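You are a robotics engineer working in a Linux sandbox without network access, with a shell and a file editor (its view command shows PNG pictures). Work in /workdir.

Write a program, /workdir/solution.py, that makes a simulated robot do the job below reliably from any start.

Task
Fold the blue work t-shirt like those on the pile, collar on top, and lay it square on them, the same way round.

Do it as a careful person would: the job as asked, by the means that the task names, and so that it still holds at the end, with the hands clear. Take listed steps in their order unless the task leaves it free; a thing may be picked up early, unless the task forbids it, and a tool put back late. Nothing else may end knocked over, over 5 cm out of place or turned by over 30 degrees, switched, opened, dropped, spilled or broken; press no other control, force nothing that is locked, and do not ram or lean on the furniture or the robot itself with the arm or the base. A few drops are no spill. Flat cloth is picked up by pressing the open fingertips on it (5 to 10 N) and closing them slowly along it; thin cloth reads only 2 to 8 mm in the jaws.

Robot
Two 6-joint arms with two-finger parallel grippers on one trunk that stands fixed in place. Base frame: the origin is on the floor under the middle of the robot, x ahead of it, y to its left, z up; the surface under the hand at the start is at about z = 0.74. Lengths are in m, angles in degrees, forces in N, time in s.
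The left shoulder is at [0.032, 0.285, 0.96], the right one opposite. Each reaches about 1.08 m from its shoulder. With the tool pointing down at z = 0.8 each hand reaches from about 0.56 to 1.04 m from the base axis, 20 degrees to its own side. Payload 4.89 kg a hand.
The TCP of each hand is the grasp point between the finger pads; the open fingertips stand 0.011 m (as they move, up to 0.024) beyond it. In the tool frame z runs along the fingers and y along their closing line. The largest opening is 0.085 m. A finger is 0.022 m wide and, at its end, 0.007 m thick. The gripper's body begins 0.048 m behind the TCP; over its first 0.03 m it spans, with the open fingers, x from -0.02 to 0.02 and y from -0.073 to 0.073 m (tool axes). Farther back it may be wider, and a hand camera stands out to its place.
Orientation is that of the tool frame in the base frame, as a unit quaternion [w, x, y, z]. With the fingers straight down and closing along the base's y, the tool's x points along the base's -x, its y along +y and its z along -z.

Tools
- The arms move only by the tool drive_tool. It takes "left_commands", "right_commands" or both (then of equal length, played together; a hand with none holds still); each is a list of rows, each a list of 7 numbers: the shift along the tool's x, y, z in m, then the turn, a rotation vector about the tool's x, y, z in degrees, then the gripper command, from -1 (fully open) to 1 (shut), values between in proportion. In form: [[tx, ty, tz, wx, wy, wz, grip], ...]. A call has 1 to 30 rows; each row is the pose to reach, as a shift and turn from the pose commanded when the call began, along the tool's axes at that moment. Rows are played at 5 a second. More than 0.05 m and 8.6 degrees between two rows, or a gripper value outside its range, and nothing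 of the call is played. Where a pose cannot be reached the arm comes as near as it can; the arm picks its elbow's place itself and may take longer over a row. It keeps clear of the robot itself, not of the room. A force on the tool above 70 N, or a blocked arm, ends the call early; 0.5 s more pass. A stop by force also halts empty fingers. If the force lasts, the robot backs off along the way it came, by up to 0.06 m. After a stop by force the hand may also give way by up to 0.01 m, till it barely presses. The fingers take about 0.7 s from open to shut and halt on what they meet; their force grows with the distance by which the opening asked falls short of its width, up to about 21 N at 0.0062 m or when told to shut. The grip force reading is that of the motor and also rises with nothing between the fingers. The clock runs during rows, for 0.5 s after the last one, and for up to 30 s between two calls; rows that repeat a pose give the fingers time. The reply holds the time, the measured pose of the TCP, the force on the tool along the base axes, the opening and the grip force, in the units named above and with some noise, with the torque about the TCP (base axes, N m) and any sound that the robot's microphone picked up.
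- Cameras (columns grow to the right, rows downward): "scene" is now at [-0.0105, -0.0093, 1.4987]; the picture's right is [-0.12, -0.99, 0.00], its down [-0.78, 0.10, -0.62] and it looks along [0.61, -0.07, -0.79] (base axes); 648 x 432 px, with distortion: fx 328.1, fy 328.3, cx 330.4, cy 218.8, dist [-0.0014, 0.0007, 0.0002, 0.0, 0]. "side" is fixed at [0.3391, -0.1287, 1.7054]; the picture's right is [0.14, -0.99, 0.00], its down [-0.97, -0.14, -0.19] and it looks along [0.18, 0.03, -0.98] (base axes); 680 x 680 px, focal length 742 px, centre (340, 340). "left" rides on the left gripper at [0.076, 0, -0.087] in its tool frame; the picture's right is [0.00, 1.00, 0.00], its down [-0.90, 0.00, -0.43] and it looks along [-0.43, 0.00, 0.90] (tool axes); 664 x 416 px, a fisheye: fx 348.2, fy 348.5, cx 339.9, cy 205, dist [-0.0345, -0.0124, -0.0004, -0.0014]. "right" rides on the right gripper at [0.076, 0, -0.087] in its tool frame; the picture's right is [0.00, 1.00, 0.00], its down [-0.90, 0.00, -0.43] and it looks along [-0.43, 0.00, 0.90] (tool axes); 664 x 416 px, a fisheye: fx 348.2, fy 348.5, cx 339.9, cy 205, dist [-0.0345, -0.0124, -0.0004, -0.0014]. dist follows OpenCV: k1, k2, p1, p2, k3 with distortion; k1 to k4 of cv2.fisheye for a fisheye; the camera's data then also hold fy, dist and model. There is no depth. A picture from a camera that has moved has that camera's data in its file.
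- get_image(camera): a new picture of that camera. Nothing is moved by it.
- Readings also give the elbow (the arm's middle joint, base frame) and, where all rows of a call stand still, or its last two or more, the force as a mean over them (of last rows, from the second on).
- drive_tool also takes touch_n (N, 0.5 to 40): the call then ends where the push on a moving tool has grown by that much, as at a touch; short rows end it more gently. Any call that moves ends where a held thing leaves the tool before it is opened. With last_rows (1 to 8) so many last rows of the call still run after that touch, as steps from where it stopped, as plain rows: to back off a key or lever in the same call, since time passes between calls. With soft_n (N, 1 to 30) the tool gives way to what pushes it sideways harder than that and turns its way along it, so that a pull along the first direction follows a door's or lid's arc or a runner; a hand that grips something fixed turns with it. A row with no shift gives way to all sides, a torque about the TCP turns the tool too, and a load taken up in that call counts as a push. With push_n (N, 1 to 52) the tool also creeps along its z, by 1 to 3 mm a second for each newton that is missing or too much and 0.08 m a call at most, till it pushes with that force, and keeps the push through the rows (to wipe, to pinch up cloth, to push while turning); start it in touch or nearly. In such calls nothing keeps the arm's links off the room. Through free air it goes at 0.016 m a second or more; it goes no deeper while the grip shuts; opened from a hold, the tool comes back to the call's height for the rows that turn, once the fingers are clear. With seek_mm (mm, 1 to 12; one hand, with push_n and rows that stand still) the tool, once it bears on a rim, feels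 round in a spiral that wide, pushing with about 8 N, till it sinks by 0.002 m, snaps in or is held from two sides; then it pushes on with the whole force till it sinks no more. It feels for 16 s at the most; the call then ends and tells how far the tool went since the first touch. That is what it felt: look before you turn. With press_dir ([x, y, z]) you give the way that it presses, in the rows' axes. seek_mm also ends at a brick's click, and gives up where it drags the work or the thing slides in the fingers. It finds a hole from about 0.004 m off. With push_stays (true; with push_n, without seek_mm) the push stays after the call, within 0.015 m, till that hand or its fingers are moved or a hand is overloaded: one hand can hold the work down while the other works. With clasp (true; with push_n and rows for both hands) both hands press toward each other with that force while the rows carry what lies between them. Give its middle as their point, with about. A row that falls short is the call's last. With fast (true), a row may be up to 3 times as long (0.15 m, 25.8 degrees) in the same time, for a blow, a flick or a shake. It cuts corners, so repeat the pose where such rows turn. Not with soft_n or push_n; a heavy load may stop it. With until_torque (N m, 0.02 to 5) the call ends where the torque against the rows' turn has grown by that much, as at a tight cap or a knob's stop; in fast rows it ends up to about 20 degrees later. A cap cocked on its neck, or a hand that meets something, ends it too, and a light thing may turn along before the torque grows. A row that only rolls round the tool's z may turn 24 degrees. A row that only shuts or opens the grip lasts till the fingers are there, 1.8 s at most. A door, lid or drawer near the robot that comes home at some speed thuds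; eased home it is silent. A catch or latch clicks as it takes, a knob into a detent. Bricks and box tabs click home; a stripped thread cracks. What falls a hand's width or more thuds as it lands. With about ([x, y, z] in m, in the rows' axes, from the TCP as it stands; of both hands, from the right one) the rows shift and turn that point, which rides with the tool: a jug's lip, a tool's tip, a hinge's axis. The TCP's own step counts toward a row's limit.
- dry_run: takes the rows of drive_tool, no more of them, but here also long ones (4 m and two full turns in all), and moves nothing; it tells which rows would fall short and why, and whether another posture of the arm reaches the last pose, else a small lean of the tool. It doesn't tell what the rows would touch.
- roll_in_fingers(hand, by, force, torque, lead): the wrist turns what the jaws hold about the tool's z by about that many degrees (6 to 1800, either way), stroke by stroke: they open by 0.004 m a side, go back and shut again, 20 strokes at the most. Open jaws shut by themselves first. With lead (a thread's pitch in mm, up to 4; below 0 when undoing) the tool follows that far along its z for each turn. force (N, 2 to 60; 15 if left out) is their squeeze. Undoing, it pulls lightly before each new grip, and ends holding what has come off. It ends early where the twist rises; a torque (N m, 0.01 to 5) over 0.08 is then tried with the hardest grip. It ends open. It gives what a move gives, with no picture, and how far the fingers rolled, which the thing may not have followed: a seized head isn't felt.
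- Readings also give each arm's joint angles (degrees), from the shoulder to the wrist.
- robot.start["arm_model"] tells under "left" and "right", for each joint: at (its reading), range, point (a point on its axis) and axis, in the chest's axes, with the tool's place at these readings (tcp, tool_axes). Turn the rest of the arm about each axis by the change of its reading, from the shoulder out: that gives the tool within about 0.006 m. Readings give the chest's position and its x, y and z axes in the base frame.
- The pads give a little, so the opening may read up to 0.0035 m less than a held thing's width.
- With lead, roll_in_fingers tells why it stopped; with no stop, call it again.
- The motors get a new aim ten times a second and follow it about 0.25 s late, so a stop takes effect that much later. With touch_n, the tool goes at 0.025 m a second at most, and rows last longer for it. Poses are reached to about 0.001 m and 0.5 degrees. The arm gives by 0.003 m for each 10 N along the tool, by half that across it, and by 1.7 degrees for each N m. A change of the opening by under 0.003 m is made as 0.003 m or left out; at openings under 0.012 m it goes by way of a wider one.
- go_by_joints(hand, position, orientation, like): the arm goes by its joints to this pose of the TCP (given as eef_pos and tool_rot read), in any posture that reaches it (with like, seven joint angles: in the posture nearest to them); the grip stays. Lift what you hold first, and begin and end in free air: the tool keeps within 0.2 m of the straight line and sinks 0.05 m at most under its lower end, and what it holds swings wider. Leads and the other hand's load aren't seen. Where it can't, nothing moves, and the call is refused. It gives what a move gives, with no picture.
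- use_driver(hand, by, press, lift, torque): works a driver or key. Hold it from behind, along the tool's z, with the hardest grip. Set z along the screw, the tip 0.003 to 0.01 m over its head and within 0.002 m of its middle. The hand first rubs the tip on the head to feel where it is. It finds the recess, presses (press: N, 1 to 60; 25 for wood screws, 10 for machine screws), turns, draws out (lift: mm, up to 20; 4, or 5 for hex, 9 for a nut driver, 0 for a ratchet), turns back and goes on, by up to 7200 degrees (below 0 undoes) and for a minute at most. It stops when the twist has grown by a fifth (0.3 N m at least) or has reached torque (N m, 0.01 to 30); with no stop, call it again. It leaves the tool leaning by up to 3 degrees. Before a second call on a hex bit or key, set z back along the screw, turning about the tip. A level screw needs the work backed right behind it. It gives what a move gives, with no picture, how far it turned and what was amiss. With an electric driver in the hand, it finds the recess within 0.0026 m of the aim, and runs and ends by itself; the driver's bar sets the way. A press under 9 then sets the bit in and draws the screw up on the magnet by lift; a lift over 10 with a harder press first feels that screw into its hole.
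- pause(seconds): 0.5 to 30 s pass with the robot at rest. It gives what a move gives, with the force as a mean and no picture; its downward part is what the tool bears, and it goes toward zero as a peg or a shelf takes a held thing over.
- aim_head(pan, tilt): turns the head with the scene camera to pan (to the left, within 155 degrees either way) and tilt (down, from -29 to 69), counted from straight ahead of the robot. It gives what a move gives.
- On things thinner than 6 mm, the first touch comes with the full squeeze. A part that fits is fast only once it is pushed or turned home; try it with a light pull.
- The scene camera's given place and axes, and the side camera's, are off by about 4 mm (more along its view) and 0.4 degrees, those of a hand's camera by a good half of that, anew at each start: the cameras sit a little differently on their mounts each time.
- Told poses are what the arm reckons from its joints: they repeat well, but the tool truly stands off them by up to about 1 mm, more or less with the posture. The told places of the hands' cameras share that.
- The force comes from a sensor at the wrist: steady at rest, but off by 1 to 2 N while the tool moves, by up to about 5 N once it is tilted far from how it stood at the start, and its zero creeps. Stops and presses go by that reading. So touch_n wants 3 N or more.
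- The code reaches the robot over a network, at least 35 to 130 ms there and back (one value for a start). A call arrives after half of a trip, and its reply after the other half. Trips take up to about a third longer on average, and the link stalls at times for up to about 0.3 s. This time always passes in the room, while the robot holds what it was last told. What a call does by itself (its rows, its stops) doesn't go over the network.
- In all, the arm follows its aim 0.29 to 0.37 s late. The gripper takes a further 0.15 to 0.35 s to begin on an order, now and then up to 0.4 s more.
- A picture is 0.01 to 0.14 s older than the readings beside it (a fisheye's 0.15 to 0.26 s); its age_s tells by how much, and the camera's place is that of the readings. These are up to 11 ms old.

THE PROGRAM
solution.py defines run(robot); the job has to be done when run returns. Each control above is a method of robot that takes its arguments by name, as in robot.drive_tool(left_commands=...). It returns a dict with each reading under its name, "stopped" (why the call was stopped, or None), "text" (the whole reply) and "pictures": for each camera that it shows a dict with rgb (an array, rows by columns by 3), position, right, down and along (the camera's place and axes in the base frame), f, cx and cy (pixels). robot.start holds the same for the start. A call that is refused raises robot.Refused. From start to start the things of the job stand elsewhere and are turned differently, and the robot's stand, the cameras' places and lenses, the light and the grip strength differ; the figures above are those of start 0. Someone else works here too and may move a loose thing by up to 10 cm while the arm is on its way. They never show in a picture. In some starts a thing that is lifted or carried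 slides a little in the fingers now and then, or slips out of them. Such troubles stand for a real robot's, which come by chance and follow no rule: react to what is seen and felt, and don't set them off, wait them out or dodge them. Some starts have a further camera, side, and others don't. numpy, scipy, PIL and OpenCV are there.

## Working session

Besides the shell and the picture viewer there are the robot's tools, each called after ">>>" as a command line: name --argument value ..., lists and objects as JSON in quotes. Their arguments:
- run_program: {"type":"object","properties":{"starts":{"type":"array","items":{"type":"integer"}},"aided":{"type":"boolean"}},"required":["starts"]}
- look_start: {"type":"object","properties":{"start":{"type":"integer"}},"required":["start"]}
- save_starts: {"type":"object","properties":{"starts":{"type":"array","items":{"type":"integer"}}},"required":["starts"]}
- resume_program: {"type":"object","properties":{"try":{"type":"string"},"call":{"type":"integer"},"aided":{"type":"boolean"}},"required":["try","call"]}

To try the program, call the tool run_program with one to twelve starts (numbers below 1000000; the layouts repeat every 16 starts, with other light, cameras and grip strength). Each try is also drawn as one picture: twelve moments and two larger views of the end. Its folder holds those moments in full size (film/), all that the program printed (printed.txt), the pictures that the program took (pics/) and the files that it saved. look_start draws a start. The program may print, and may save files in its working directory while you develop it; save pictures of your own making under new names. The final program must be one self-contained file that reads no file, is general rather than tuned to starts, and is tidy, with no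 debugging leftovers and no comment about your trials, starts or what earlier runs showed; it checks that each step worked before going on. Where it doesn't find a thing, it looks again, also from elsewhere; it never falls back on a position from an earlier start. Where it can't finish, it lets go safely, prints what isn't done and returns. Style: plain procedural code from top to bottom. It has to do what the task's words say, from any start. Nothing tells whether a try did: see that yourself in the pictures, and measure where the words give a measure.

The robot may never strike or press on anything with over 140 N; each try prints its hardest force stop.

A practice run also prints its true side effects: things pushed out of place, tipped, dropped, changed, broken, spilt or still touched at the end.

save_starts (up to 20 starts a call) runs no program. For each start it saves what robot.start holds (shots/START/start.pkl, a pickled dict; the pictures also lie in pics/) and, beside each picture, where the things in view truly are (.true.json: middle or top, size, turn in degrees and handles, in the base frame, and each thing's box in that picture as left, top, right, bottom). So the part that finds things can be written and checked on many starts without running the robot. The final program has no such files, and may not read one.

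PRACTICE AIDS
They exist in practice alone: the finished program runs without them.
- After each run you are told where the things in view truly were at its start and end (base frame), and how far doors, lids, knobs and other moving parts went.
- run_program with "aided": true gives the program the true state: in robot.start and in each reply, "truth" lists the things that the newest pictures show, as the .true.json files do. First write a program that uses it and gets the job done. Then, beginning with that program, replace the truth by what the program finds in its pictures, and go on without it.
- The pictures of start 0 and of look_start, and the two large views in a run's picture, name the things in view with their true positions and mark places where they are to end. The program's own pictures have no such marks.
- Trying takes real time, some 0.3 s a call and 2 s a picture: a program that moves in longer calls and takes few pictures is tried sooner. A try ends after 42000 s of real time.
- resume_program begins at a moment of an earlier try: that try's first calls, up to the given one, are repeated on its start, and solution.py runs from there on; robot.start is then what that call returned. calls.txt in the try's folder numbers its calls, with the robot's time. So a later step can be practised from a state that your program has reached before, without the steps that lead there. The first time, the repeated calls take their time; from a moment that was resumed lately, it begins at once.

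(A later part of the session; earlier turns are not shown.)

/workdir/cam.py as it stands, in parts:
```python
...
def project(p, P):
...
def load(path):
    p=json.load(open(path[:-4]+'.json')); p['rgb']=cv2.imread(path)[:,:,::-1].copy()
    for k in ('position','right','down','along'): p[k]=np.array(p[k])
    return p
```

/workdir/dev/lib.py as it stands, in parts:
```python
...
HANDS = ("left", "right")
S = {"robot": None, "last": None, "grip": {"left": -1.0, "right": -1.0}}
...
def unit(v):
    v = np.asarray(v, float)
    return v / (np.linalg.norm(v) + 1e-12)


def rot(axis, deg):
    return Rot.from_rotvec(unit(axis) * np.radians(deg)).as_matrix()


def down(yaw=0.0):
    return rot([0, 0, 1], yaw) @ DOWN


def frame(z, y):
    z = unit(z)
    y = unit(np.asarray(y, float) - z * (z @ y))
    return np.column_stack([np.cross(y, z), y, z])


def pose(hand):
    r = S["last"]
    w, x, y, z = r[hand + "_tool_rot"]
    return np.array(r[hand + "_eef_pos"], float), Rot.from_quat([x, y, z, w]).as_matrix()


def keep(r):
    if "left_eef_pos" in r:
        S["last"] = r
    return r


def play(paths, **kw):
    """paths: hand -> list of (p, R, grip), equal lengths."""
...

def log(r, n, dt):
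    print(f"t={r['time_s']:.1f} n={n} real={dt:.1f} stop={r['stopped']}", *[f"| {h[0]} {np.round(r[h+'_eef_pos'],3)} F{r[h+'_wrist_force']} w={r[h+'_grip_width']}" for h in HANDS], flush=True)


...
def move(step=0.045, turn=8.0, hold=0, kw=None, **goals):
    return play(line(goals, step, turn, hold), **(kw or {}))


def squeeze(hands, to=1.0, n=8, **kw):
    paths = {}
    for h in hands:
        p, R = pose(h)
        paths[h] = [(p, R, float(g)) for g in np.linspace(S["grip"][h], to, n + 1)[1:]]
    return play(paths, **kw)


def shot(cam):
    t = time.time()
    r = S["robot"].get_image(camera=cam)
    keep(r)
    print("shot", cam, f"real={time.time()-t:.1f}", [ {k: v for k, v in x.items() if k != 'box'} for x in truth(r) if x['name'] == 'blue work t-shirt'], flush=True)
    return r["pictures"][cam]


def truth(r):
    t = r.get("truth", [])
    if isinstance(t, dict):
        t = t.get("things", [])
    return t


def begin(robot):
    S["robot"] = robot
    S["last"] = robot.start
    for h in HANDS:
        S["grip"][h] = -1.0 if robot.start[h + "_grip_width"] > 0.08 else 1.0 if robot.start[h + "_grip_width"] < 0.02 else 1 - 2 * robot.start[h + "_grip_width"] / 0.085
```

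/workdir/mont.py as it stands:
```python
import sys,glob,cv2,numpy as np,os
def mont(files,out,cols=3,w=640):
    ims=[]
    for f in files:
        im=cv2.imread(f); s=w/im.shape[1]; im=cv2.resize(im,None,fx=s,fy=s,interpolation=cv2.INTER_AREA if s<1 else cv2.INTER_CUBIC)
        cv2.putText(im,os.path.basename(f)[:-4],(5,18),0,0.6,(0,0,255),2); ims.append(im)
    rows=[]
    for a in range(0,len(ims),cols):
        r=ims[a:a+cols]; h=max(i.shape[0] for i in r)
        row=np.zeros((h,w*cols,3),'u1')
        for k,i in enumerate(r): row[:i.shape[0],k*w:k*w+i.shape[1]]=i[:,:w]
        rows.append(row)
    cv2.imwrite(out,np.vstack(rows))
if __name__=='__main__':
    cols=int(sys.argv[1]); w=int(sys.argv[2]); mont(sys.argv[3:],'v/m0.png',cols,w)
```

View /workdir/v/m0.png

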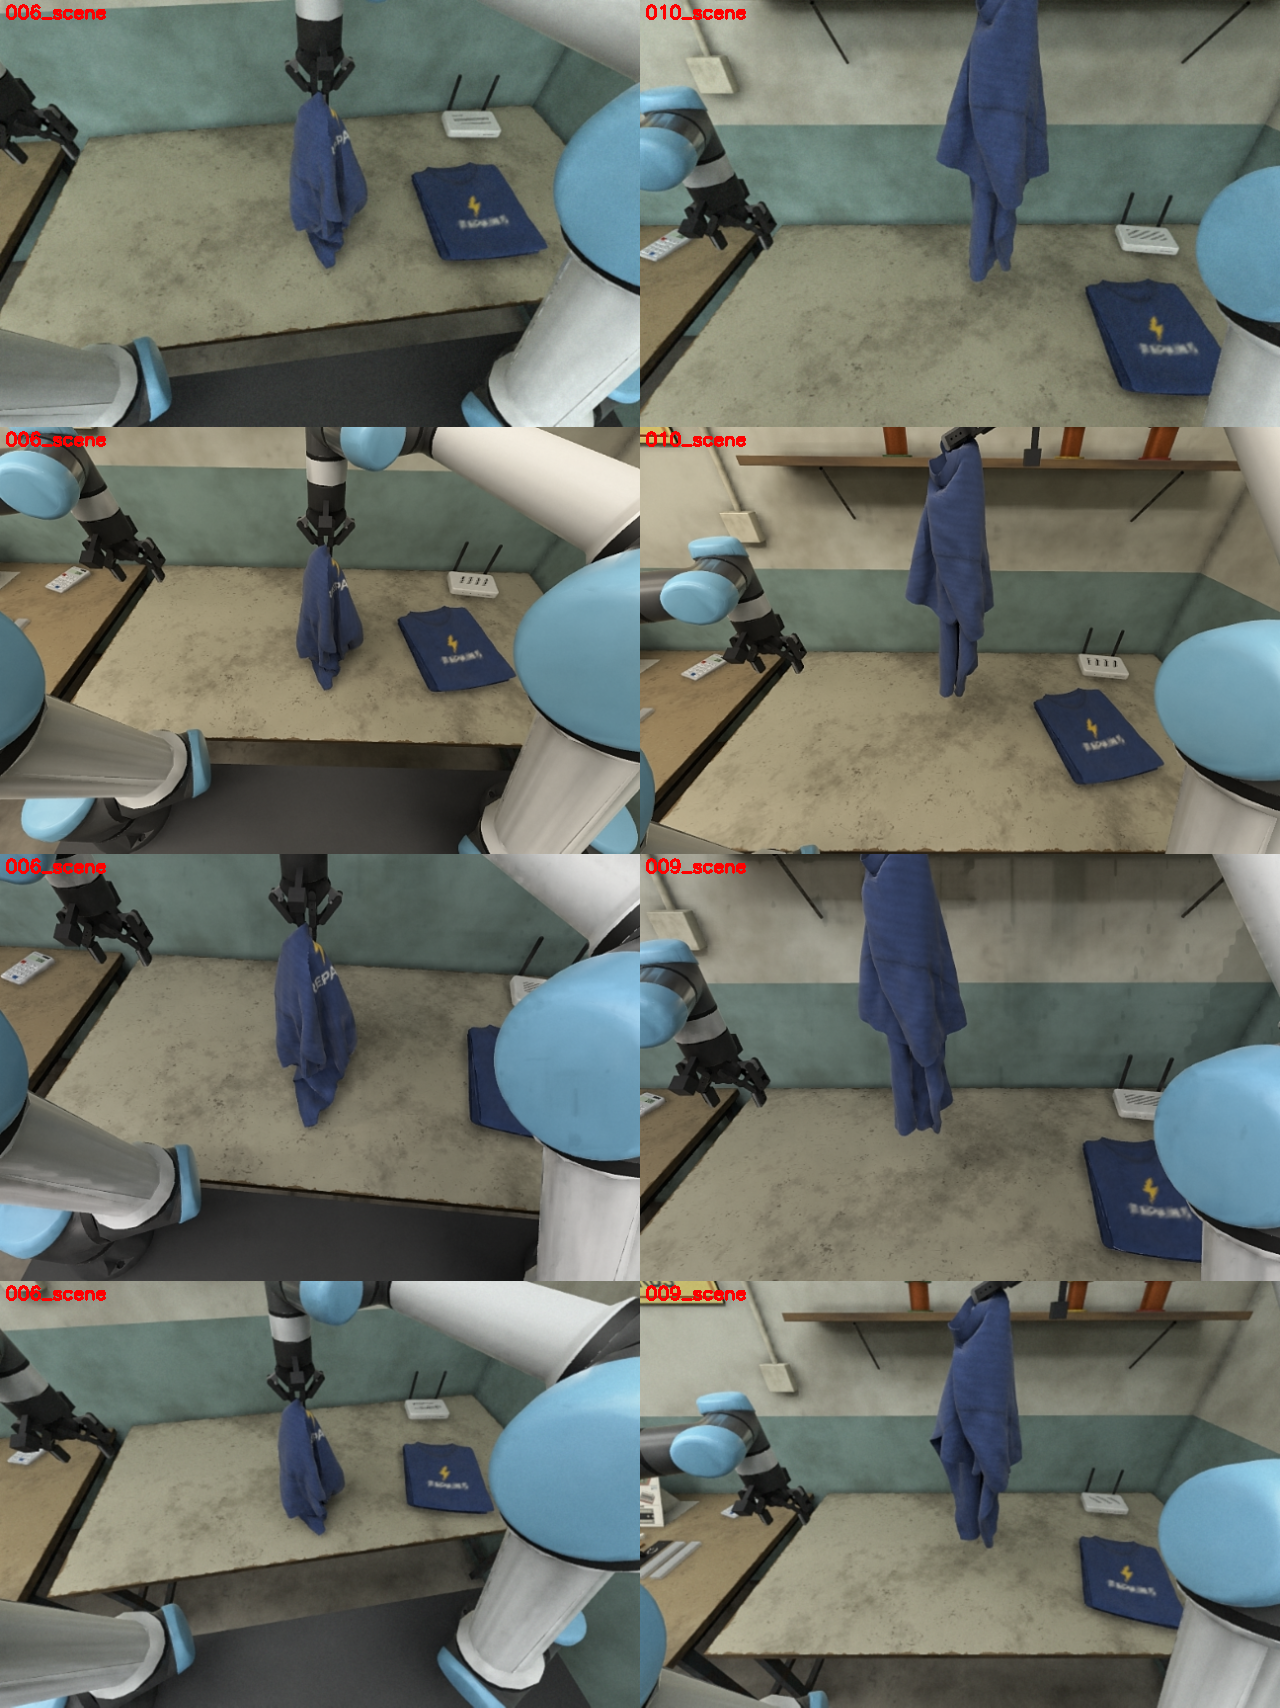

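```bash
cd /workdir; python3 - <<'EOF'
import re
s=open('dev/lib.py').read()
s=s.replace('''def log(r, n, dt):
    print(''','''def note(*a):
    with open("log.txt", "a") as f:
        print(*a, file=f)


def log(r, n, dt):
    note(''').replace('''for h in HANDS], flush=True)''','''for h in HANDS])''')
s=s.replace('''    print("shot", cam, f"real={time.time()-t:.1f}", [ {k: v for k, v in x.items() if k != 'box'} for x in truth(r) if x['name'] == 'blue work t-shirt'], flush=True)''','''    S["truth"] = ([x for x in truth(r) if x['name'] == 'blue work t-shirt'] or [S.get("truth")])[0]
    note("shot", cam, S["truth"] and {k: S["truth"].get(k) for k in ("own_corners", "neck", "lies_open", "top_z")})''')
s=s.replace("stop={r['stopped']}","stop={r['stopped'] and r['stopped'][:70]}")
s+='''
TABLE = 0.74


def tip(w):
    return 0.0105 + np.sqrt(0.0572 ** 2 - (w / 2 - 0.0049) ** 2) - 0.0431


def cmd(w):
    return float(np.clip(1 - 2 * w / 0.085, -1, 1))


def shift(paths, more):
    return {h: paths[h] + more[h] for h in paths}


def pinch(w=0.045, press=0.001, above=0.06, **goals):
    """goals: hand -> (xy, R)"""
    def at(h, ww, up):
        xy, R = goals[h]
        return np.array([xy[0], xy[1], TABLE + up]) - R[:, 2] * tip(ww)
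    move(**{h: (at(h, w, above), goals[h][1], cmd(w)) for h in goals})
    paths = {}
    for h in goals:
        R = goals[h][1]
        ups = list(np.linspace(above, 0.008, int(above / 0.03) + 2)[1:]) + [0.002, -press]
        paths[h] = [(at(h, w, u), R, cmd(w)) for u in ups]
    play(paths)
    for h in goals:
        R = goals[h][1]
        paths[h] = [(at(h, ww, -press + 0.0006 * k), R, cmd(ww)) for k, ww in enumerate(np.linspace(w, 0, 6)[1:])]
        paths[h] += [(at(h, 0, -press + 0.003 + 0.0006 * k), R, 1.0) for k in range(2)]
    r = play(paths)
    if r["stopped"]:
        squeeze(list(goals), n=1)


def through(step=0.045, turn=8.0, kw=None, **ways):
    """ways: hand -> list of (p, R, grip) waypoints, equal counts."""
    cur = {h: (*pose(h), S["grip"][h]) for h in ways}
    paths = {h: [] for h in ways}
    for k in range(len(next(iter(ways.values())))):
        n = 1
        seg = {}
        for h in ways:
            p0, R0, g0 = cur[h]
            w = ways[h][k]
            p = p0 if w[0] is None else np.asarray(w[0], float)
            R = R0 if len(w) < 2 or w[1] is None else w[1]
            g = g0 if len(w) < 3 or w[2] is None else w[2]
            v = Rot.from_matrix(R0.T @ R).as_rotvec()
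            n = max(n, int(np.ceil(np.linalg.norm(p - p0) / step)), int(np.ceil(np.degrees(np.linalg.norm(v)) / turn)))
            seg[h] = (p0, R0, p, v, g)
            cur[h] = (p, R, g)
        for h, (p0, R0, p, v, g) in seg.items():
            paths[h] += [(p0 + (p - p0) * s, R0 @ Rot.from_rotvec(v * s).as_matrix(), g) for s in np.arange(1, n + 1) / n]
    return play(paths, **(kw or {}))


def which(robot):
    c = truth(robot.start)[0]["centre"]
    L = [(0.54,-0.075),(0.53,0.131),(0.553,0.116),(0.806,0.199),(0.699,0.151),(0.486,0.077),(0.563,0.177),(0.563,-0.425),(0.531,0.072),(0.567,-0.054),(0.629,0.141),(0.591,0.018),(0.705,0.064),(0.548,-0.001),(0.704,-0.127),(0.524,0.122)]
    return int(np.argmin([np.hypot(c[0]-a, c[1]-b) for a, b in L]))


def grab_neck(robot, hand="right"):
    T = truth(robot.start)[0]
    neck = np.array(T["neck"]); c = np.array(T["centre"])
    d = unit((neck - c) * [1, 1, 0]); yaw = np.degrees(np.arctan2(d[1], d[0]))
    p = neck - d * 0.015
    R = down(yaw)
    other = "left" if hand == "right" else "right"
    sg = 1 if other == "left" else -1
    move(**{hand: ([p[0], p[1], 0.92], R, -0.6), other: ([0.45, 0.5 * sg, 1.1], down(0))})
    pinch(w=0.068, press=-0.003, above=0.12, **{hand: (p, R)})

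'''
open('dev/lib.py','w').write(s)
EOF
cat > dev/e4.py <<'EOF'
def views():
    shot("scene"); shot("side")

def run(robot):
    begin(robot)
    k = which(robot)
    grab_neck(robot)
    keep(robot.aim_head(pan=0, tilt=45))
    if k == 0:   # spin and look
        through(right=[([0.5, -0.05, 1.1], down(0)), ([0.45, -0.05, 1.42], down(0))], left=[([0.45, 0.45, 1.1],), ([0.45, 0.42, 1.2], frame([0.05,-1,-0.45],[1,0,0]))])
        keep(robot.aim_head(pan=0, tilt=35))
        shot("scene"); shot("left")
        for a in (45, 90, 135, 90, 0, -45, -90, -135):
            move(right=(None, down(a)), turn=20)
            shot("scene"); shot("left")
        return
    yaw = {5: 0, 8: 90, 13: -90, 11: 0, 15: 180 - 30}.get(k, 0)
    through(right=[([0.5, 0.1, 1.1], down(0)), ([0.45, 0.1, 1.40], down(yaw))], left=[([0.45, 0.55, 1.1],), ([0.45, 0.6, 1.1],)])
    shot("scene")
    through(right=[([0.5, 0.25, 1.30],), ([0.55, -0.2, 0.86],), ([0.55, -0.25, 0.80],)])
    views()
    T = S["truth"]
    H = np.array(T["own_corners"][:2])
    j = int(np.argmax(H[:, 1]))
    pinch(left=(H[j] + [0, -0.01, 0], down(90)))
    move(right=(None, None, -1))
    through(right=[([0.5, -0.3, 1.0], down(0)), ([0.45, -0.45, 1.1],), ([0.45, -0.45, 1.1],)], left=[([0.5, 0.2, 1.1], down(0)), ([0.5, 0.0, 1.45], frame([0.6,-0.6,-0.6],[1,1,0])), ([0.55, -0.05, 1.65], frame([0.7,-0.7,-0.1],[1,1,0]))])
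    keep(robot.aim_head(pan=0, tilt=30))
    shot("scene")
    through(left=[([0.55, -0.05, 1.5], frame([0.7,-0.7,-0.4],[1,1,0])), ([0.55, 0.55, 0.88], down(0)), ([0.55, 0.62, 0.80], down(0))])
    keep(robot.aim_head(pan=10, tilt=52))
    views()
EOF
sed -i 's/turn=20)/turn=8)/' dev/e4.py
cat dev/lib.py dev/e4.py > solution.py
```

```text
(no output)
```

>>> run_program --starts '[0,5,8,13,11]' --aided true

```text
start 0: the program ran to its end; ended at 38 s after 33 calls; force stops 0; side effects: work tee is still touched; picture: runs/005_start0/film.png
truly, at the start (base frame, m): blue work t-shirt middle [0.54, -0.075, 0.781], its own corners (two of the hem, then the upper outer ends) [[0.399, -0.052, 0.742], [0.538, -0.056, 0.741], [0.467, -0.164, 0.743], [0.46, -0.007, 0.741]], the middle of its top edge [0.68, -0.062, 0.749], 13% lying open; folded blue work t-shirt middle [0.542, -0.512, 0.769], turned -89.0 degrees; folded blue work t-shirt middle [0.559, -0.508, 0.749], turned -92.0 degrees
truly, at the end (base frame, m): blue work t-shirt middle [0.468, -0.024, 1.167], its own corners (two of the hem, then the upper outer ends) [[0.493, 0.006, 0.855], [0.409, -0.035, 0.85], [0.498, -0.057, 1.117], [0.547, -0.05, 1.105]], the middle of its top edge [0.448, -0.055, 1.407], 8% lying open

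start 5: the program ran to its end; ended at 45 s after 21 calls; force stops 0; side effects: none; picture: runs/005_start5/film.png
truly, at the start (base frame, m): blue work t-shirt middle [0.486, 0.077, 0.781], its own corners (two of the hem, then the upper outer ends) [[0.345, 0.098, 0.742], [0.483, 0.095, 0.741], [0.414, -0.013, 0.743], [0.405, 0.144, 0.741]], the middle of its top edge [0.626, 0.091, 0.749], 13% lying open; folded blue work t-shirt middle [0.538, -0.479, 0.769], turned -95.0 degrees; folded blue work t-shirt middle [0.554, -0.482, 0.749], turned -98.0 degrees
truly, at the end (base frame, m): blue work t-shirt middle [0.476, 0.089, 0.783], its own corners (two of the hem, then the upper outer ends) [[0.399, 0.055, 0.741], [0.462, 0.048, 0.741], [0.444, 0.17, 0.773], [0.418, 0.076, 0.82]], the middle of its top edge [0.428, 0.207, 0.744], 12% lying open; folded blue work t-shirt middle [0.538, -0.479, 0.769], turned -95.0 degrees; folded blue work t-shirt middle [0.554, -0.482, 0.749], turned -98.0 degrees

start 8: the program ran to its end; ended at 43 s after 21 calls; force stops 0; side effects: none; picture: runs/005_start8/film.png
truly, at the start (base frame, m): blue work t-shirt middle [0.531, 0.072, 0.781], its own corners (two of the hem, then the upper outer ends) [[0.391, 0.048, 0.742], [0.523, 0.089, 0.741], [0.491, -0.036, 0.743], [0.433, 0.11, 0.741]], the middle of its top edge [0.66, 0.129, 0.749], 13% lying open
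truly, at the end (base frame, m): blue work t-shirt middle [0.395, 0.095, 0.773], its own corners (two of the hem, then the upper outer ends) [[0.384, 0.034, 0.741], [0.493, 0.001, 0.747], [0.519, 0.046, 0.741], [0.316, 0.099, 0.741]], the middle of its top edge [0.529, 0.166, 0.746], 15% lying open; folded blue work t-shirt middle [0.42, -0.468, 0.769], turned -83.0 degrees; folded blue work t-shirt middle [0.434, -0.455, 0.749], turned -86.0 degrees

start 13: the program ran to its end; ended at 47 s after 21 calls; force stops 0; side effects: none; picture: runs/005_start13/film.png
truly, at the start (base frame, m): blue work t-shirt middle [0.548, -0.001, 0.781], its own corners (two of the hem, then the upper outer ends) [[0.407, 0.019, 0.742], [0.545, 0.017, 0.741], [0.477, -0.092, 0.743], [0.466, 0.065, 0.741]], the middle of its top edge [0.688, 0.015, 0.749], 13% lying open; folded blue work t-shirt middle [0.592, -0.432, 0.769], turned -77.0 degrees
truly, at the end (base frame, m): blue work t-shirt middle [0.496, 0.102, 0.775], its own corners (two of the hem, then the upper outer ends) [[0.411, 0.134, 0.741], [0.469, 0.089, 0.741], [0.502, 0.163, 0.745], [0.466, 0.213, 0.784]], the middle of its top edge [0.579, 0.116, 0.743], 16% lying open; folded blue work t-shirt middle [0.592, -0.432, 0.769], turned -77.0 degrees; folded blue work t-shirt middle [0.604, -0.42, 0.749], turned -79.0 degrees

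start 11: the program ran to its end; ended at 42 s after 21 calls; force stops 0; side effects: none; picture: runs/005_start11/film.png
truly, at the start (base frame, m): blue work t-shirt middle [0.591, 0.018, 0.781], its own corners (two of the hem, then the upper outer ends) [[0.451, -0.006, 0.742], [0.583, 0.035, 0.741], [0.551, -0.09, 0.743], [0.493, 0.056, 0.741]], the middle of its top edge [0.72, 0.076, 0.749], 13% lying open; folded blue work t-shirt middle [0.626, -0.464, 0.769], turned -73.0 degrees; folded blue work t-shirt middle [0.638, -0.456, 0.749], turned -75.0 degrees
truly, at the end (base frame, m): blue work t-shirt middle [0.493, 0.091, 0.784], its own corners (two of the hem, then the upper outer ends) [[0.458, 0.04, 0.742], [0.499, 0.078, 0.741], [0.442, 0.046, 0.796], [0.466, 0.037, 0.809]], the middle of its top edge [0.428, 0.22, 0.742], 13% lying open; folded blue work t-shirt middle [0.626, -0.464, 0.769], turned -73.0 degrees; folded blue work t-shirt middle [0.638, -0.456, 0.749], turned -75.0 degrees
```

```bash
cd /workdir; ls runs/005_start5; cat runs/005_start5/log.txt | cut -c1-260;  python3 mont.py 6 330 $(ls runs/005_start0/pics/*.png | grep -v /000_)
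```

```text
calls.txt
film
film.png
log.txt
pics
printed.txt
solution.py
t=3.0 n=7 real=1.4 stop=None | l [0.45  0.5   1.101] F[0.1, -0.3, 0.3] w=0.0851 | r [0.611 0.089 0.92 ] F[0.2, 0.3, -0.5] w=0.0683
t=4.8 n=1 real=0.8 stop=None | l [0.45 0.5  1.1 ] F[0.3, 0.1, 0.3] w=0.0851 | r [0.611 0.09  0.876] F[0.4, 0.0, 0.7] w=0.0683
t=6.9 n=7 real=15.1 stop=None | l [0.45  0.5   1.101] F[0.4, 0.2, 0.4] w=0.0851 | r [0.611 0.09  0.761] F[1.0, -0.3, 4.0] w=0.0688
t=14.0 n=7 real=92.9 stop=None | l [0.45  0.5   1.101] F[0.5, 0.2, 0.2] w=0.0851 | r [0.611 0.09  0.77 ] F[0.6, -0.7, 1.7] w=0.0064
t=18.9 n=15 real=45.6 stop=None | l [0.45  0.593 1.1  ] F[0.1, -0.3, 0.4] w=0.0851 | r [0.459 0.096 1.336] F[0.6, -0.3, -1.1] w=0.006
shot scene {'own_corners': [[0.378, 0.11, 0.787], [0.464, 0.041, 0.779], [0.403, 0.156, 1.056], [0.382, 0.169, 1.037]], 'neck': [0.463, 0.097, 1.324], 'lies_open': 0.08, 'top_z': 1.361}
t=19.9 n=21 real=10.5 stop=None | l [0.451 0.593 1.1  ] F[0.2, 0.0, 0.1] w=0.0851 | r [0.46  0.1   1.333] F[-0.1, 0.0, -1.3] w=0.006
shot scene {'own_corners': [[0.366, 0.107, 0.784], [0.444, 0.04, 0.775], [0.398, 0.156, 1.052], [0.382, 0.171, 1.035]], 'neck': [0.463, 0.1, 1.321], 'lies_open': 0.08, 'top_z': 1.358}
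shot side {'own_corners': [[0.368, 0.107, 0.785], [0.447, 0.041, 0.776], [0.398, 0.157, 1.052], [0.381, 0.172, 1.035]], 'neck': [0.463, 0.1, 1.321], 'lies_open': 0.08, 'top_z': 1.358}
t=23.5 n=13 real=55.6 stop=None | l [0.367 0.097 0.823] F[0.2, 0.2, 0.3] w=0.0453 | r [0.46  0.1   1.333] F[0.4, -0.4, -0.7] w=0.006
t=25.2 n=5 real=24.3 stop=None | l [0.369 0.097 0.762] F[-0.4, 1.2, 4.6] w=0.0455 | r [0.46  0.1   1.333] F[0.7, -0.1, -0.9] w=0.006
t=27.7 n=7 real=30.5 stop=None | l [0.368 0.097 0.766] F[-0.1, 0.5, 0.2] w=0.0 | r [0.46  0.1   1.332] F[0.5, 0.1, -1.0] w=0.006
t=29.6 n=1 real=28.5 stop=None | l [0.368 0.097 0.766] F[0.3, 0.5, 0.4] w=0.0 | r [0.46  0.1   1.333] F[0.5, -0.1, 0.4] w=0.0851
t=35.8 n=26 real=23.3 stop=None | l [ 0.547 -0.048  1.651] F[1.3, 2.8, -3.6] w=0.0 | r [ 0.449 -0.45   1.101] F[0.2, 0.4, 0.5] w=0.0851
shot scene {'own_corners': [[0.399, 0.055, 0.741], [0.462, 0.048, 0.741], [0.444, 0.17, 0.773], [0.418, 0.076, 0.82]], 'neck': [0.428, 0.207, 0.744], 'lies_open': 0.12, 'top_z': 0.873}
t=43.2 n=27 real=3.7 stop=None | l [0.549 0.617 0.798] F[0.1, 0.5, 0.5] w=0.0 | r [ 0.449 -0.451  1.1  ] F[0.5, -0.2, 0.4] w=0.0851
shot scene {'own_corners': [[0.399, 0.055, 0.741], [0.462, 0.048, 0.741], [0.444, 0.17, 0.773], [0.418, 0.076, 0.82]], 'neck': [0.428, 0.207, 0.744], 'lies_open': 0.12, 'top_z': 0.873}
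shot side {'own_corners': [[0.399, 0.055, 0.741], [0.462, 0.048, 0.741], [0.444, 0.17, 0.773], [0.418, 0.076, 0.82]], 'neck': [0.428, 0.207, 0.744], 'lies_open': 0.12, 'top_z': 0.873}
```

View /workdir/v/m0.png

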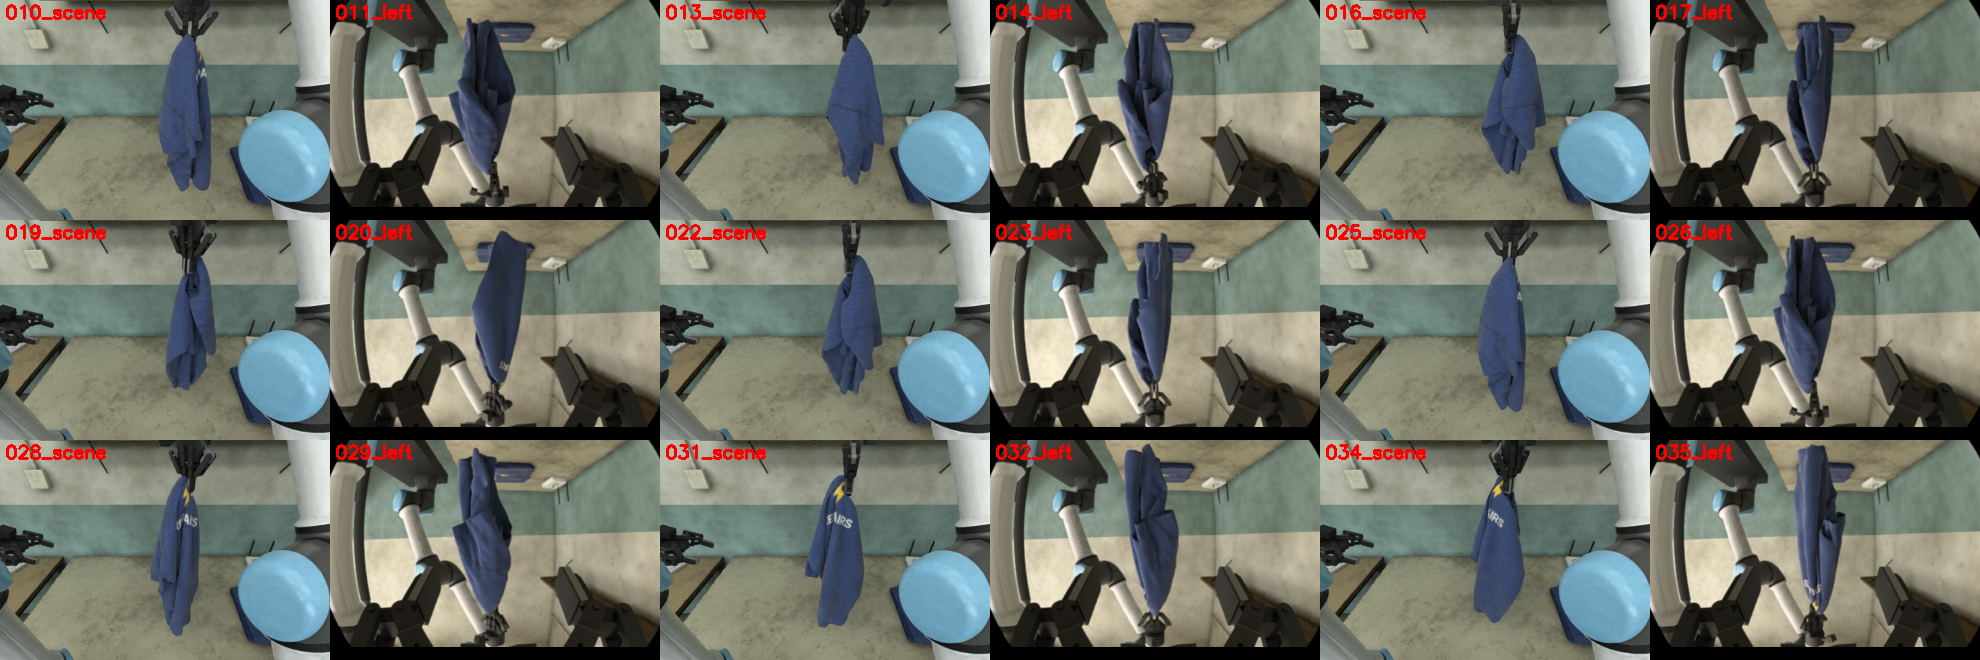

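```bash
cd /workdir; cat >> dev/lib.py <<'EOF'

UPPER, FORE, SIDE, WRIST, TOOL = 0.425, 0.392, 0.127, 0.1, 0.242
BASE = {"left": np.array([0.06, 0.42, 0.96]), "right": np.array([0.06, -0.42, 0.96])}
INWARD = {"left": -1.0, "right": 1.0}


def arm(hand, p, R):
    """Posture for a pose: dict with span, roll, wrist2, link points; None when too near the axis."""
    s = INWARD[hand]
    W = np.asarray(p) - TOOL * R[:, 2]
    d = W - BASE[hand]
    r = np.hypot(d[0], d[1])
    if r < SIDE + 0.02:
        return None
    pan = np.arctan2(d[1], d[0]) - s * np.arcsin(SIDE / r)
    er = np.array([np.cos(pan), np.sin(pan), 0]); et = np.array([-er[1], er[0], 0])
    a = np.cross(R[:, 2], et)
    sin2 = np.linalg.norm(a)
    a = a / (sin2 + 1e-9)
    W1 = W - WRIST * a
    q = W1 - BASE[hand]
    span = np.hypot(q @ er, q[2])
    roll = np.degrees(np.arctan2(-R[:, 0] @ np.cross(a, R[:, 2]), -R[:, 0] @ a))
    return dict(span=span, roll=roll, sin2=sin2, W=W, W1=W1, er=er, et=et, pan=np.degrees(pan), radial=q @ er)


def lean(hand, p, R, most=0.80, least=0.0, limit=95):
    """R leaned away from the arm's foot just as far as it takes to reach p."""
    d = unit((np.asarray(p) - BASE[hand]) * [1, 1, 0])
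    axis = np.cross(d, [0, 0, 1])
    best = None
    for t in np.arange(least, limit + 0.1, 1.0):
        Rt = rot(axis, t) @ R
        a = arm(hand, p, Rt)
        if a is None:
            break
        if best is None or a["span"] < best[0]:
            best = (a["span"], Rt)
        if a["span"] <= most:
            break
    return R if best is None else best[1]

EOF
python3 - <<'EOF'
s=open('/workdir/dev/lib.py').read()
s=s.replace('''def log(r, n, dt):
''','''def log(r, n, dt):
    extra = [l for l in r["text"].split("\\n") if l and not l.startswith(("left_", "right_", "time_s", "chest", "head", "left joints", "right joints", "truth"))]
    if extra:
        note("   >>", " / ".join(extra)[:400])
''')
open('/workdir/dev/lib.py','w').write(s)
EOF
cat > dev/e5.py <<'EOF'
def dry(robot, hand, p, R):
    p0, R0 = pose(hand)
    n = 8
    v = Rot.from_matrix(R0.T @ R).as_rotvec()
    rows = [[float(x) for x in (*(R0.T @ (np.asarray(p) - p0) * s), *np.degrees(v * s), -1)] for s in [1.0]]
    r = robot.dry_run(**{hand + "_commands": rows})
    a = arm(hand, p, R)
    note(hand, np.round(p, 2), a and {k: round(float(a[k]), 3) for k in ("span", "roll", "sin2")}, [l for l in r["text"].split("\n") if not l.startswith(("left_", "right_", "time_s", "chest", "head", "left joints", "right joints"))], [k for k in r if not k.startswith(("left", "right"))] if not S.get("once") else "")
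    S["once"] = 1

def run(robot):
    begin(robot)
    for h in HANDS:
        note(h, arm(h, *pose(h)), robot.start[h + "_joint angles"])
    move(left=([0.45, 0.6, 1.1], down(0)))
    for p in [(0.5, -0.3), (0.4, -0.3), (0.35, -0.3), (0.3, -0.3), (0.25, -0.3), (0.35, -0.42), (0.3, -0.42), (0.3, -0.1), (0.25, -0.1), (0.25, 0.1), (0.35,0.2), (0.5,0.3), (0.96, -0.42), (0.99, -0.42)]:
        dry(robot, "right", [*p, 0.76], down(0))
    for p in [(1.0, -0.3), (1.05, -0.3), (1.1, -0.3), (1.12, -0.3)]:
        dry(robot, "right", [*p, 0.76], lean("right", [*p, 0.76], down(0), limit=50))
    for p in [(0.5, 0, 1.5), (0.5, 0, 1.7), (0.5, 0, 1.8), (0.5, -0.3, 1.8), (0.5,0.2,1.7)]:
        dry(robot, "right", p, lean("right", p, down(0)))
    for y in (60, 120, -60, -120):
        r = move(right=([0.6, -0.3, 1.05], down(y)))
        note(y, arm("right", *pose("right"))["roll"], r["right_joint angles"])
    move(right=([0.6, -0.3, 1.05], down(0)))
    for y in (0.1, 0.0, -0.1, -0.15, -0.2):
        r = move(left=([0.6, y, 1.05], down(0)))
    r = move(left=([0.5, 0.3, 1.05], down(0)))
    r = move(right=([0.5, 0.0, 1.05], down(0)))
    for x in (0.8, 0.75, 0.7, 0.65):
        r = move(left=([x, 0.3, 1.05], down(0)))
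        r = move(left=([x, 0.0, 1.05], down(0)))
        r = move(left=([x, 0.3, 1.05], down(0)))
EOF
cat dev/lib.py dev/e5.py > solution.py
```

```text
(no output)
```

>>> run_program --starts '[12]'

```text
start 12: the program ran to its end; ended at 62 s after 48 calls; force stops 0; side effects: none; picture: runs/006_start12/film.png
truly, at the start (base frame, m): blue work t-shirt middle [0.705, 0.064, 0.781], its own corners (two of the hem, then the upper outer ends) [[0.566, 0.029, 0.742], [0.695, 0.079, 0.741], [0.672, -0.047, 0.743], [0.604, 0.094, 0.741]], the middle of its top edge [0.829, 0.13, 0.749], 13% lying open
truly, at the end (base frame, m): blue work t-shirt middle [0.705, 0.064, 0.781], its own corners (two of the hem, then the upper outer ends) [[0.566, 0.029, 0.742], [0.695, 0.079, 0.741], [0.672, -0.047, 0.743], [0.604, 0.094, 0.741]], the middle of its top edge [0.829, 0.13, 0.749], 13% lying open
```

```bash
cd /workdir; d=$(ls -d runs/* | tail -1); cat $d/log.txt | cut -c1-420 | sed 's/F\[[^]]*\]//g'
```

```text
left {'span': np.float64(0.5018818535449509), 'roll': np.float64(0.7845443653762594), 'sin2': np.float64(0.9999999999999999), 'W': array([0.5338, 0.2865, 1.2929]), 'W1': array([0.43380937, 0.28786925, 1.2929    ]), 'er': array([ 0.99990625, -0.01369245,  0.        ]), 'et': array([0.01369245, 0.99990625, 0.        ]), 'pan': np.float64(-0.7845443653762593), 'radial': np.float64(0.3755835258870062)} [-0.1, -1.0, 0.0, 
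right {'span': np.float64(0.6011144961483897), 'roll': np.float64(-9.787722234746536), 'sin2': np.float64(1.0), 'W': array([ 0.589, -0.201,  1.349]), 'W1': array([ 0.49042176, -0.21780271,  1.349     ]), 'er': array([0.98578238, 0.16802711, 0.        ]), 'et': array([-0.16802711,  0.98578238,  0.        ]), 'pan': np.float64(9.673130713917534), 'radial': np.float64(0.4582768131596147)} [8.9, 8.9, 0.0, 85.6, 94.5, 90.
t=2.3 n=8 real=1.3 stop=None | l [0.45 0.6  1.1 ]  w=0.0853 | r [ 0.589 -0.201  1.107]  w=0.0853
right [ 0.5  -0.3   0.76] {'span': 0.341, 'roll': 0.914, 'sin2': 1.0} ['every row is in reach'] ['stopped', 'text', 'every row is in reach', 'pictures']
right [ 0.4  -0.3   0.76] {'span': 0.241, 'roll': 1.184, 'sin2': 1.0} ['every row is in reach'] 
right [ 0.35 -0.3   0.76] {'span': 0.192, 'roll': 1.39, 'sin2': 1.0} ['every row is in reach'] 
right [ 0.3  -0.3   0.76] {'span': 0.143, 'roll': 1.684, 'sin2': 1.0} ["right hand would fall short: row 1 (row 1: the arm would meet the robot's body; short by 0.009 m and 0.0 degrees; no clear posture reaches the last pose from here; it does with the tool turned by [-15.0, 0.0, 0.0] degrees about the base axes)"] 
right [ 0.25 -0.3   0.76] {'span': 0.095, 'roll': 2.137, 'sin2': 1.0} ["right hand would fall short: row 1 (row 1: the arm would meet the robot's body; short by 0.057 m and 0.0 degrees; another posture of the arm reaches the last pose)"] 
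right [ 0.35 -0.42  0.76] {'span': 0.166, 'roll': 25.972, 'sin2': 1.0} ['every row is in reach'] 
right [ 0.3  -0.42  0.76] {'span': 0.112, 'roll': 31.949, 'sin2': 1.0} ["right hand would fall short: row 1 (row 1: the arm would meet the robot's body; short by 0.046 m and 0.0 degrees; another posture of the arm reaches the last pose)"] 
right [ 0.3  -0.1   0.76] {'span': 0.282, 'roll': -34.618, 'sin2': 1.0} ['every row is in reach'] 
right [ 0.25 -0.1   0.76] {'span': 0.253, 'roll': -39.347, 'sin2': 1.0} ['every row is in reach'] 
right [0.25 0.1  0.76] {'span': 0.441, 'roll': -56.667, 'sin2': 1.0} ['every row is in reach'] 
right [0.35 0.2  0.76] {'span': 0.574, 'roll': -54.24, 'sin2': 1.0} ['every row is in reach'] 
right [0.5  0.3  0.76] {'span': 0.735, 'roll': -49.914, 'sin2': 1.0} ['every row is in reach'] 
right [ 0.96 -0.42  0.76] {'span': 0.792, 'roll': 8.112, 'sin2': 1.0} ['every row is in reach'] 
right [ 0.99 -0.42  0.76] {'span': 0.822, 'roll': 7.849, 'sin2': 1.0} ['right hand would fall short: row 1 (row 1: joint 3 at its end (1 is at the shoulder); short by 0.005 m and 0.0 degrees; no clear posture reaches the last pose from here; it does with the tool turned by [21.0, -21.0, 0.0] degrees about the base axes)'] 
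right [ 1.   -0.3   0.76] {'span': 0.798, 'roll': 0.666, 'sin2': 1.0} ['every row is in reach'] 
right [ 1.05 -0.3   0.76] {'span': 0.799, 'roll': 0.518, 'sin2': 0.998} ['every row is in reach'] 
right [ 1.1  -0.3   0.76] {'span': 0.799, 'roll': -0.835, 'sin2': 0.994} ['every row is in reach'] 
right [ 1.12 -0.3   0.76] {'span': 0.816, 'roll': -1.112, 'sin2': 0.994} ['every row is in reach'] 
right [0.5 0.  1.5] {'span': 0.799, 'roll': -30.509, 'sin2': 0.991} ['every row is in reach'] 
right [0.5 0.  1.7] {'span': 0.798, 'roll': -36.77, 'sin2': 0.95} ['every row is in reach'] 
right [0.5 0.  1.8] {'span': 0.802, 'roll': -45.508, 'sin2': 0.939} ['every row is in reach'] 
right [ 0.5 -0.3  1.8] {'span': 0.8, 'roll': -8.148, 'sin2': 0.819} ['every row is in reach'] 
right [0.5 0.2 1.7] {'span': 0.804, 'roll': -55.897, 'sin2': 0.97} ['every row is in reach'] 
t=6.8 n=8 real=1.3 stop=None | l [0.45 0.6  1.1 ]  w=0.0853 | r [ 0.6  -0.3   1.05]  w=0.0853
60 60.87351494221222 [-1.6, 7.5, 0.0, 95.6, 102.9, 89.8, -61.6]
t=9.2 n=8 real=1.4 stop=None | l [0.45 0.6  1.1 ]  w=0.0853 | r [ 0.6  -0.3   1.05]  w=0.0853
120 120.61786757398083 [-1.5, 7.4, 0.0, 95.9, 103.4, 90.1, -121.4]
t=14.5 n=23 real=2.8 stop=None | l [0.45 0.6  1.1 ]  w=0.0853 | r [ 0.6  -0.3   1.05]  w=0.0853
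-60 -59.09704051684875 [-1.4, 7.4, 0.0, 95.9, 103.4, 90.2, 58.4]
t=16.8 n=8 real=1.5 stop=None | l [0.45 0.6  1.1 ]  w=0.0853 | r [ 0.6  -0.3   1.05]  w=0.0853
-120 -119.51081724114508 [-1.5, 7.5, 0.0, 95.8, 103.2, 90.0, 118.7]
t=20.7 n=16 real=2.1 stop=None | l [0.45 0.6  1.1 ]  w=0.0853 | r [ 0.6  -0.3   1.05]  w=0.0853
t=24.7 n=12 real=2.1 stop=None | l [0.6  0.1  1.05]  w=0.0853 | r [ 0.6  -0.3   1.05]  w=0.0853
t=26.1 n=3 real=0.7 stop=None | l [0.6  0.   1.05]  w=0.0853 | r [ 0.6  -0.3   1.05]  w=0.0853
t=27.4 n=3 real=0.9 stop=None | l [ 0.601 -0.1    1.05 ]  w=0.0853 | r [ 0.6  -0.3   1.05]  w=0.0853
t=28.5 n=2 real=0.6 stop=None | l [ 0.6   -0.149  1.05 ]  w=0.0853 | r [ 0.6  -0.3   1.05]  w=0.0853
t=29.6 n=2 real=0.7 stop=None | l [ 0.605 -0.183  1.051]  w=0.0767 | r [ 0.603 -0.319  1.051]  w=0.0767
t=33.4 n=11 real=2.0 stop=None | l [0.489 0.28  1.074]  w=0.0853 | r [ 0.599 -0.3    1.05 ]  w=0.0853
t=35.8 n=8 real=1.4 stop=None | l [0.489 0.28  1.074]  w=0.0853 | r [5.000e-01 1.000e-03 1.049e+00]  w=0.0853
t=38.0 n=7 real=1.2 stop=None | l [0.8   0.3   1.049]  w=0.0853 | r [0.501 0.    1.049]  w=0.0853
t=40.4 n=7 real=1.2 stop=None | l [ 0.801 -0.     1.051]  w=0.0853 | r [0.5   0.    1.049]  w=0.0853
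t=42.6 n=7 real=1.3 stop=None | l [0.798 0.3   1.051]  w=0.0853 | r [0.5  0.   1.05]  w=0.0853
t=43.7 n=2 real=0.6 stop=None | l [0.751 0.299 1.05 ]  w=0.0853 | r [0.5   0.    1.049]  w=0.0853
t=46.7 n=7 real=1.6 stop=None | l [7.500e-01 1.000e-03 1.051e+00]  w=0.0853 | r [0.5  0.   1.05]  w=0.0853
t=49.7 n=7 real=1.8 stop=None | l [0.75  0.299 1.049]  w=0.0853 | r [0.5   0.    1.049]  w=0.0853
t=50.8 n=2 real=0.6 stop=None | l [0.701 0.3   1.049]  w=0.0853 | r [0.5   0.    1.049]  w=0.0853
t=53.1 n=7 real=1.3 stop=None | l [ 0.699 -0.     1.051]  w=0.0853 | r [0.5  0.   1.05]  w=0.0853
t=55.2 n=7 real=1.4 stop=None | l [0.701 0.301 1.049]  w=0.0853 | r [0.5  0.   1.05]  w=0.0853
t=56.4 n=2 real=0.7 stop=None | l [0.65  0.3   1.049]  w=0.0853 | r [0.5   0.    1.049]  w=0.0853
   >> left hand out of reach, approached as far as the arm can: row 7 (row 7: the arm would meet the other arm; short by 0.025 m and 0.0 degrees)
t=59.4 n=7 real=1.6 stop=None | l [0.65  0.026 1.05 ]  w=0.0853 | r [0.5  0.   1.05]  w=0.0853
t=62.4 n=7 real=1.7 stop=None | l [0.651 0.299 1.05 ]  w=0.0853 | r [0.5   0.    1.049]  w=0.0853
```

```bash
cd /workdir; cat > t1.py <<'EOF'
from cam import *
H=np.zeros((300,300))
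ims=[]
for i in range(16):
    s=pickle.load(open(f'shots/{i}/start.pkl','rb'))
    out=[]
    for c in ('scene','left','right'):
        p=s['pictures'][c]
        a=cv2.GaussianBlur(p['rgb'].astype('f4'),(0,0),1)+4
        bg=np.log(a[...,2]/a[...,1]); gr=np.log(a[...,1]/a[...,0])
        m=(bg>0.22)&(bg>gr*0.8)
        T=json.load(open(f'shots/{i}/pics/000_scene.true.json'))['things'][0]['centre']
        u,v,_=project(p,[[T[0],T[1]+0.25,0.74]])
        u=int(np.clip(u[0],20,600));v=int(np.clip(v[0],20,390))
        out.append(f"{c} cloth bg {np.percentile(bg[m],[10,50,90]).round(2)} gr {np.percentile(gr[m],[10,50,90]).round(2)} L {np.median(a[m][:,2]):.0f} tab {np.median(bg[v-15:v+15,u-15:u+15]):.2f} {np.median(gr[v-15:v+15,u-15:u+15]):.2f}" if m.any() else '')
        if c=='scene':
            h,_,_=np.histogram2d(bg.ravel(),gr.ravel(),300,[[-0.5,1],[-0.5,1]]); 
            ims.append(cv2.applyColorMap(np.clip(np.log1p(h)*45,0,255).astype('u1'),cv2.COLORMAP_JET))
    print(i,out[0],'|',out[2])
for im in ims:
    for k in (0,0.25,0.5): 
        j=int((k+0.5)*200); im[j,::3]=255; im[::3,j]=255
cv2.imwrite('v/m0.png',np.vstack([np.hstack(ims[4*r:4*r+4]) for r in range(4)]))
EOF
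python3 t1.py
```

```text
0 scene cloth bg [0.28 0.35 0.38] gr [0.18 0.24 0.27] L 79 tab -0.19 -0.00 | right cloth bg [0.27 0.34 0.37] gr [0.13 0.2  0.24] L 87 tab 0.29 0.14
1 scene cloth bg [0.31 0.39 0.42] gr [0.13 0.2  0.24] L 64 tab -0.18 -0.06 | right cloth bg [0.3  0.4  0.44] gr [0.11 0.2  0.25] L 84 tab -0.14 -0.05
2 scene cloth bg [0.36 0.44 0.47] gr [0.23 0.29 0.33] L 91 tab -0.10 0.05 | right cloth bg [0.32 0.41 0.45] gr [0.2  0.26 0.31] L 79 tab 0.38 0.25
3 scene cloth bg [0.31 0.38 0.41] gr [0.2  0.25 0.28] L 96 tab -0.12 0.03 | right cloth bg [0.33 0.44 0.48] gr [0.21 0.28 0.32] L 141 tab -0.07 0.05
4 scene cloth bg [0.31 0.37 0.41] gr [0.15 0.19 0.22] L 125 tab -0.12 -0.02 | right cloth bg [0.3  0.39 0.43] gr [0.17 0.23 0.26] L 141 tab 0.36 0.20
5 scene cloth bg [0.3  0.37 0.4 ] gr [0.14 0.19 0.23] L 78 tab -0.16 -0.04 | right cloth bg [0.3  0.37 0.41] gr [0.12 0.16 0.21] L 78 tab 0.18 0.04
6 scene cloth bg [0.29 0.36 0.39] gr [0.18 0.24 0.29] L 76 tab -0.18 -0.01 | right cloth bg [0.28 0.36 0.4 ] gr [0.17 0.23 0.28] L 83 tab -0.16 -0.01
7 scene cloth bg [0.29 0.37 0.41] gr [0.1  0.14 0.18] L 75 tab -0.15 -0.06 | right cloth bg [0.28 0.37 0.41] gr [0.13 0.19 0.23] L 82 tab -0.16 -0.04
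8 scene cloth bg [0.33 0.41 0.44] gr [0.21 0.27 0.31] L 108 tab -0.11 0.03 | right cloth bg [0.33 0.43 0.47] gr [0.21 0.29 0.34] L 115 tab -0.09 0.05
9 scene cloth bg [0.29 0.36 0.39] gr [0.15 0.2  0.24] L 83 tab -0.16 -0.02 | right cloth bg [0.29 0.37 0.41] gr [0.15 0.21 0.25] L 97 tab 0.24 0.11
10 scene cloth bg [0.33 0.41 0.44] gr [0.18 0.24 0.28] L 77 tab -0.12 -0.00 | right cloth bg [0.33 0.42 0.45] gr [0.17 0.24 0.29] L 86 tab -0.12 -0.00
11 scene cloth bg [0.28 0.34 0.38] gr [0.12 0.17 0.21] L 77 tab -0.19 -0.05 | right cloth bg [0.28 0.36 0.39] gr [0.14 0.2  0.24] L 79 tab -0.17 -0.03
12 scene cloth bg [0.23 0.27 0.3 ] gr [0.04 0.08 0.1 ] L 90 tab -0.24 -0.13 | right cloth bg [0.24 0.29 0.31] gr [0.04 0.09 0.12] L 97 tab -0.23 -0.14
13 scene cloth bg [0.26 0.31 0.34] gr [0.11 0.16 0.19] L 75 tab -0.23 -0.07 | right cloth bg [0.27 0.34 0.37] gr [0.12 0.19 0.23] L 89 tab -0.19 -0.05
14 scene cloth bg [0.26 0.31 0.35] gr [0.09 0.13 0.16] L 92 tab -0.20 -0.08 | right cloth bg [0.27 0.33 0.37] gr [0.1  0.15 0.2 ] L 121 tab -0.18 -0.07
15 scene cloth bg [0.32 0.39 0.42] gr [0.13 0.19 0.23] L 72 tab -0.15 -0.05 | right cloth bg [0.29 0.38 0.41] gr [0.11 0.18 0.22] L 84 tab 0.36 0.13
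```

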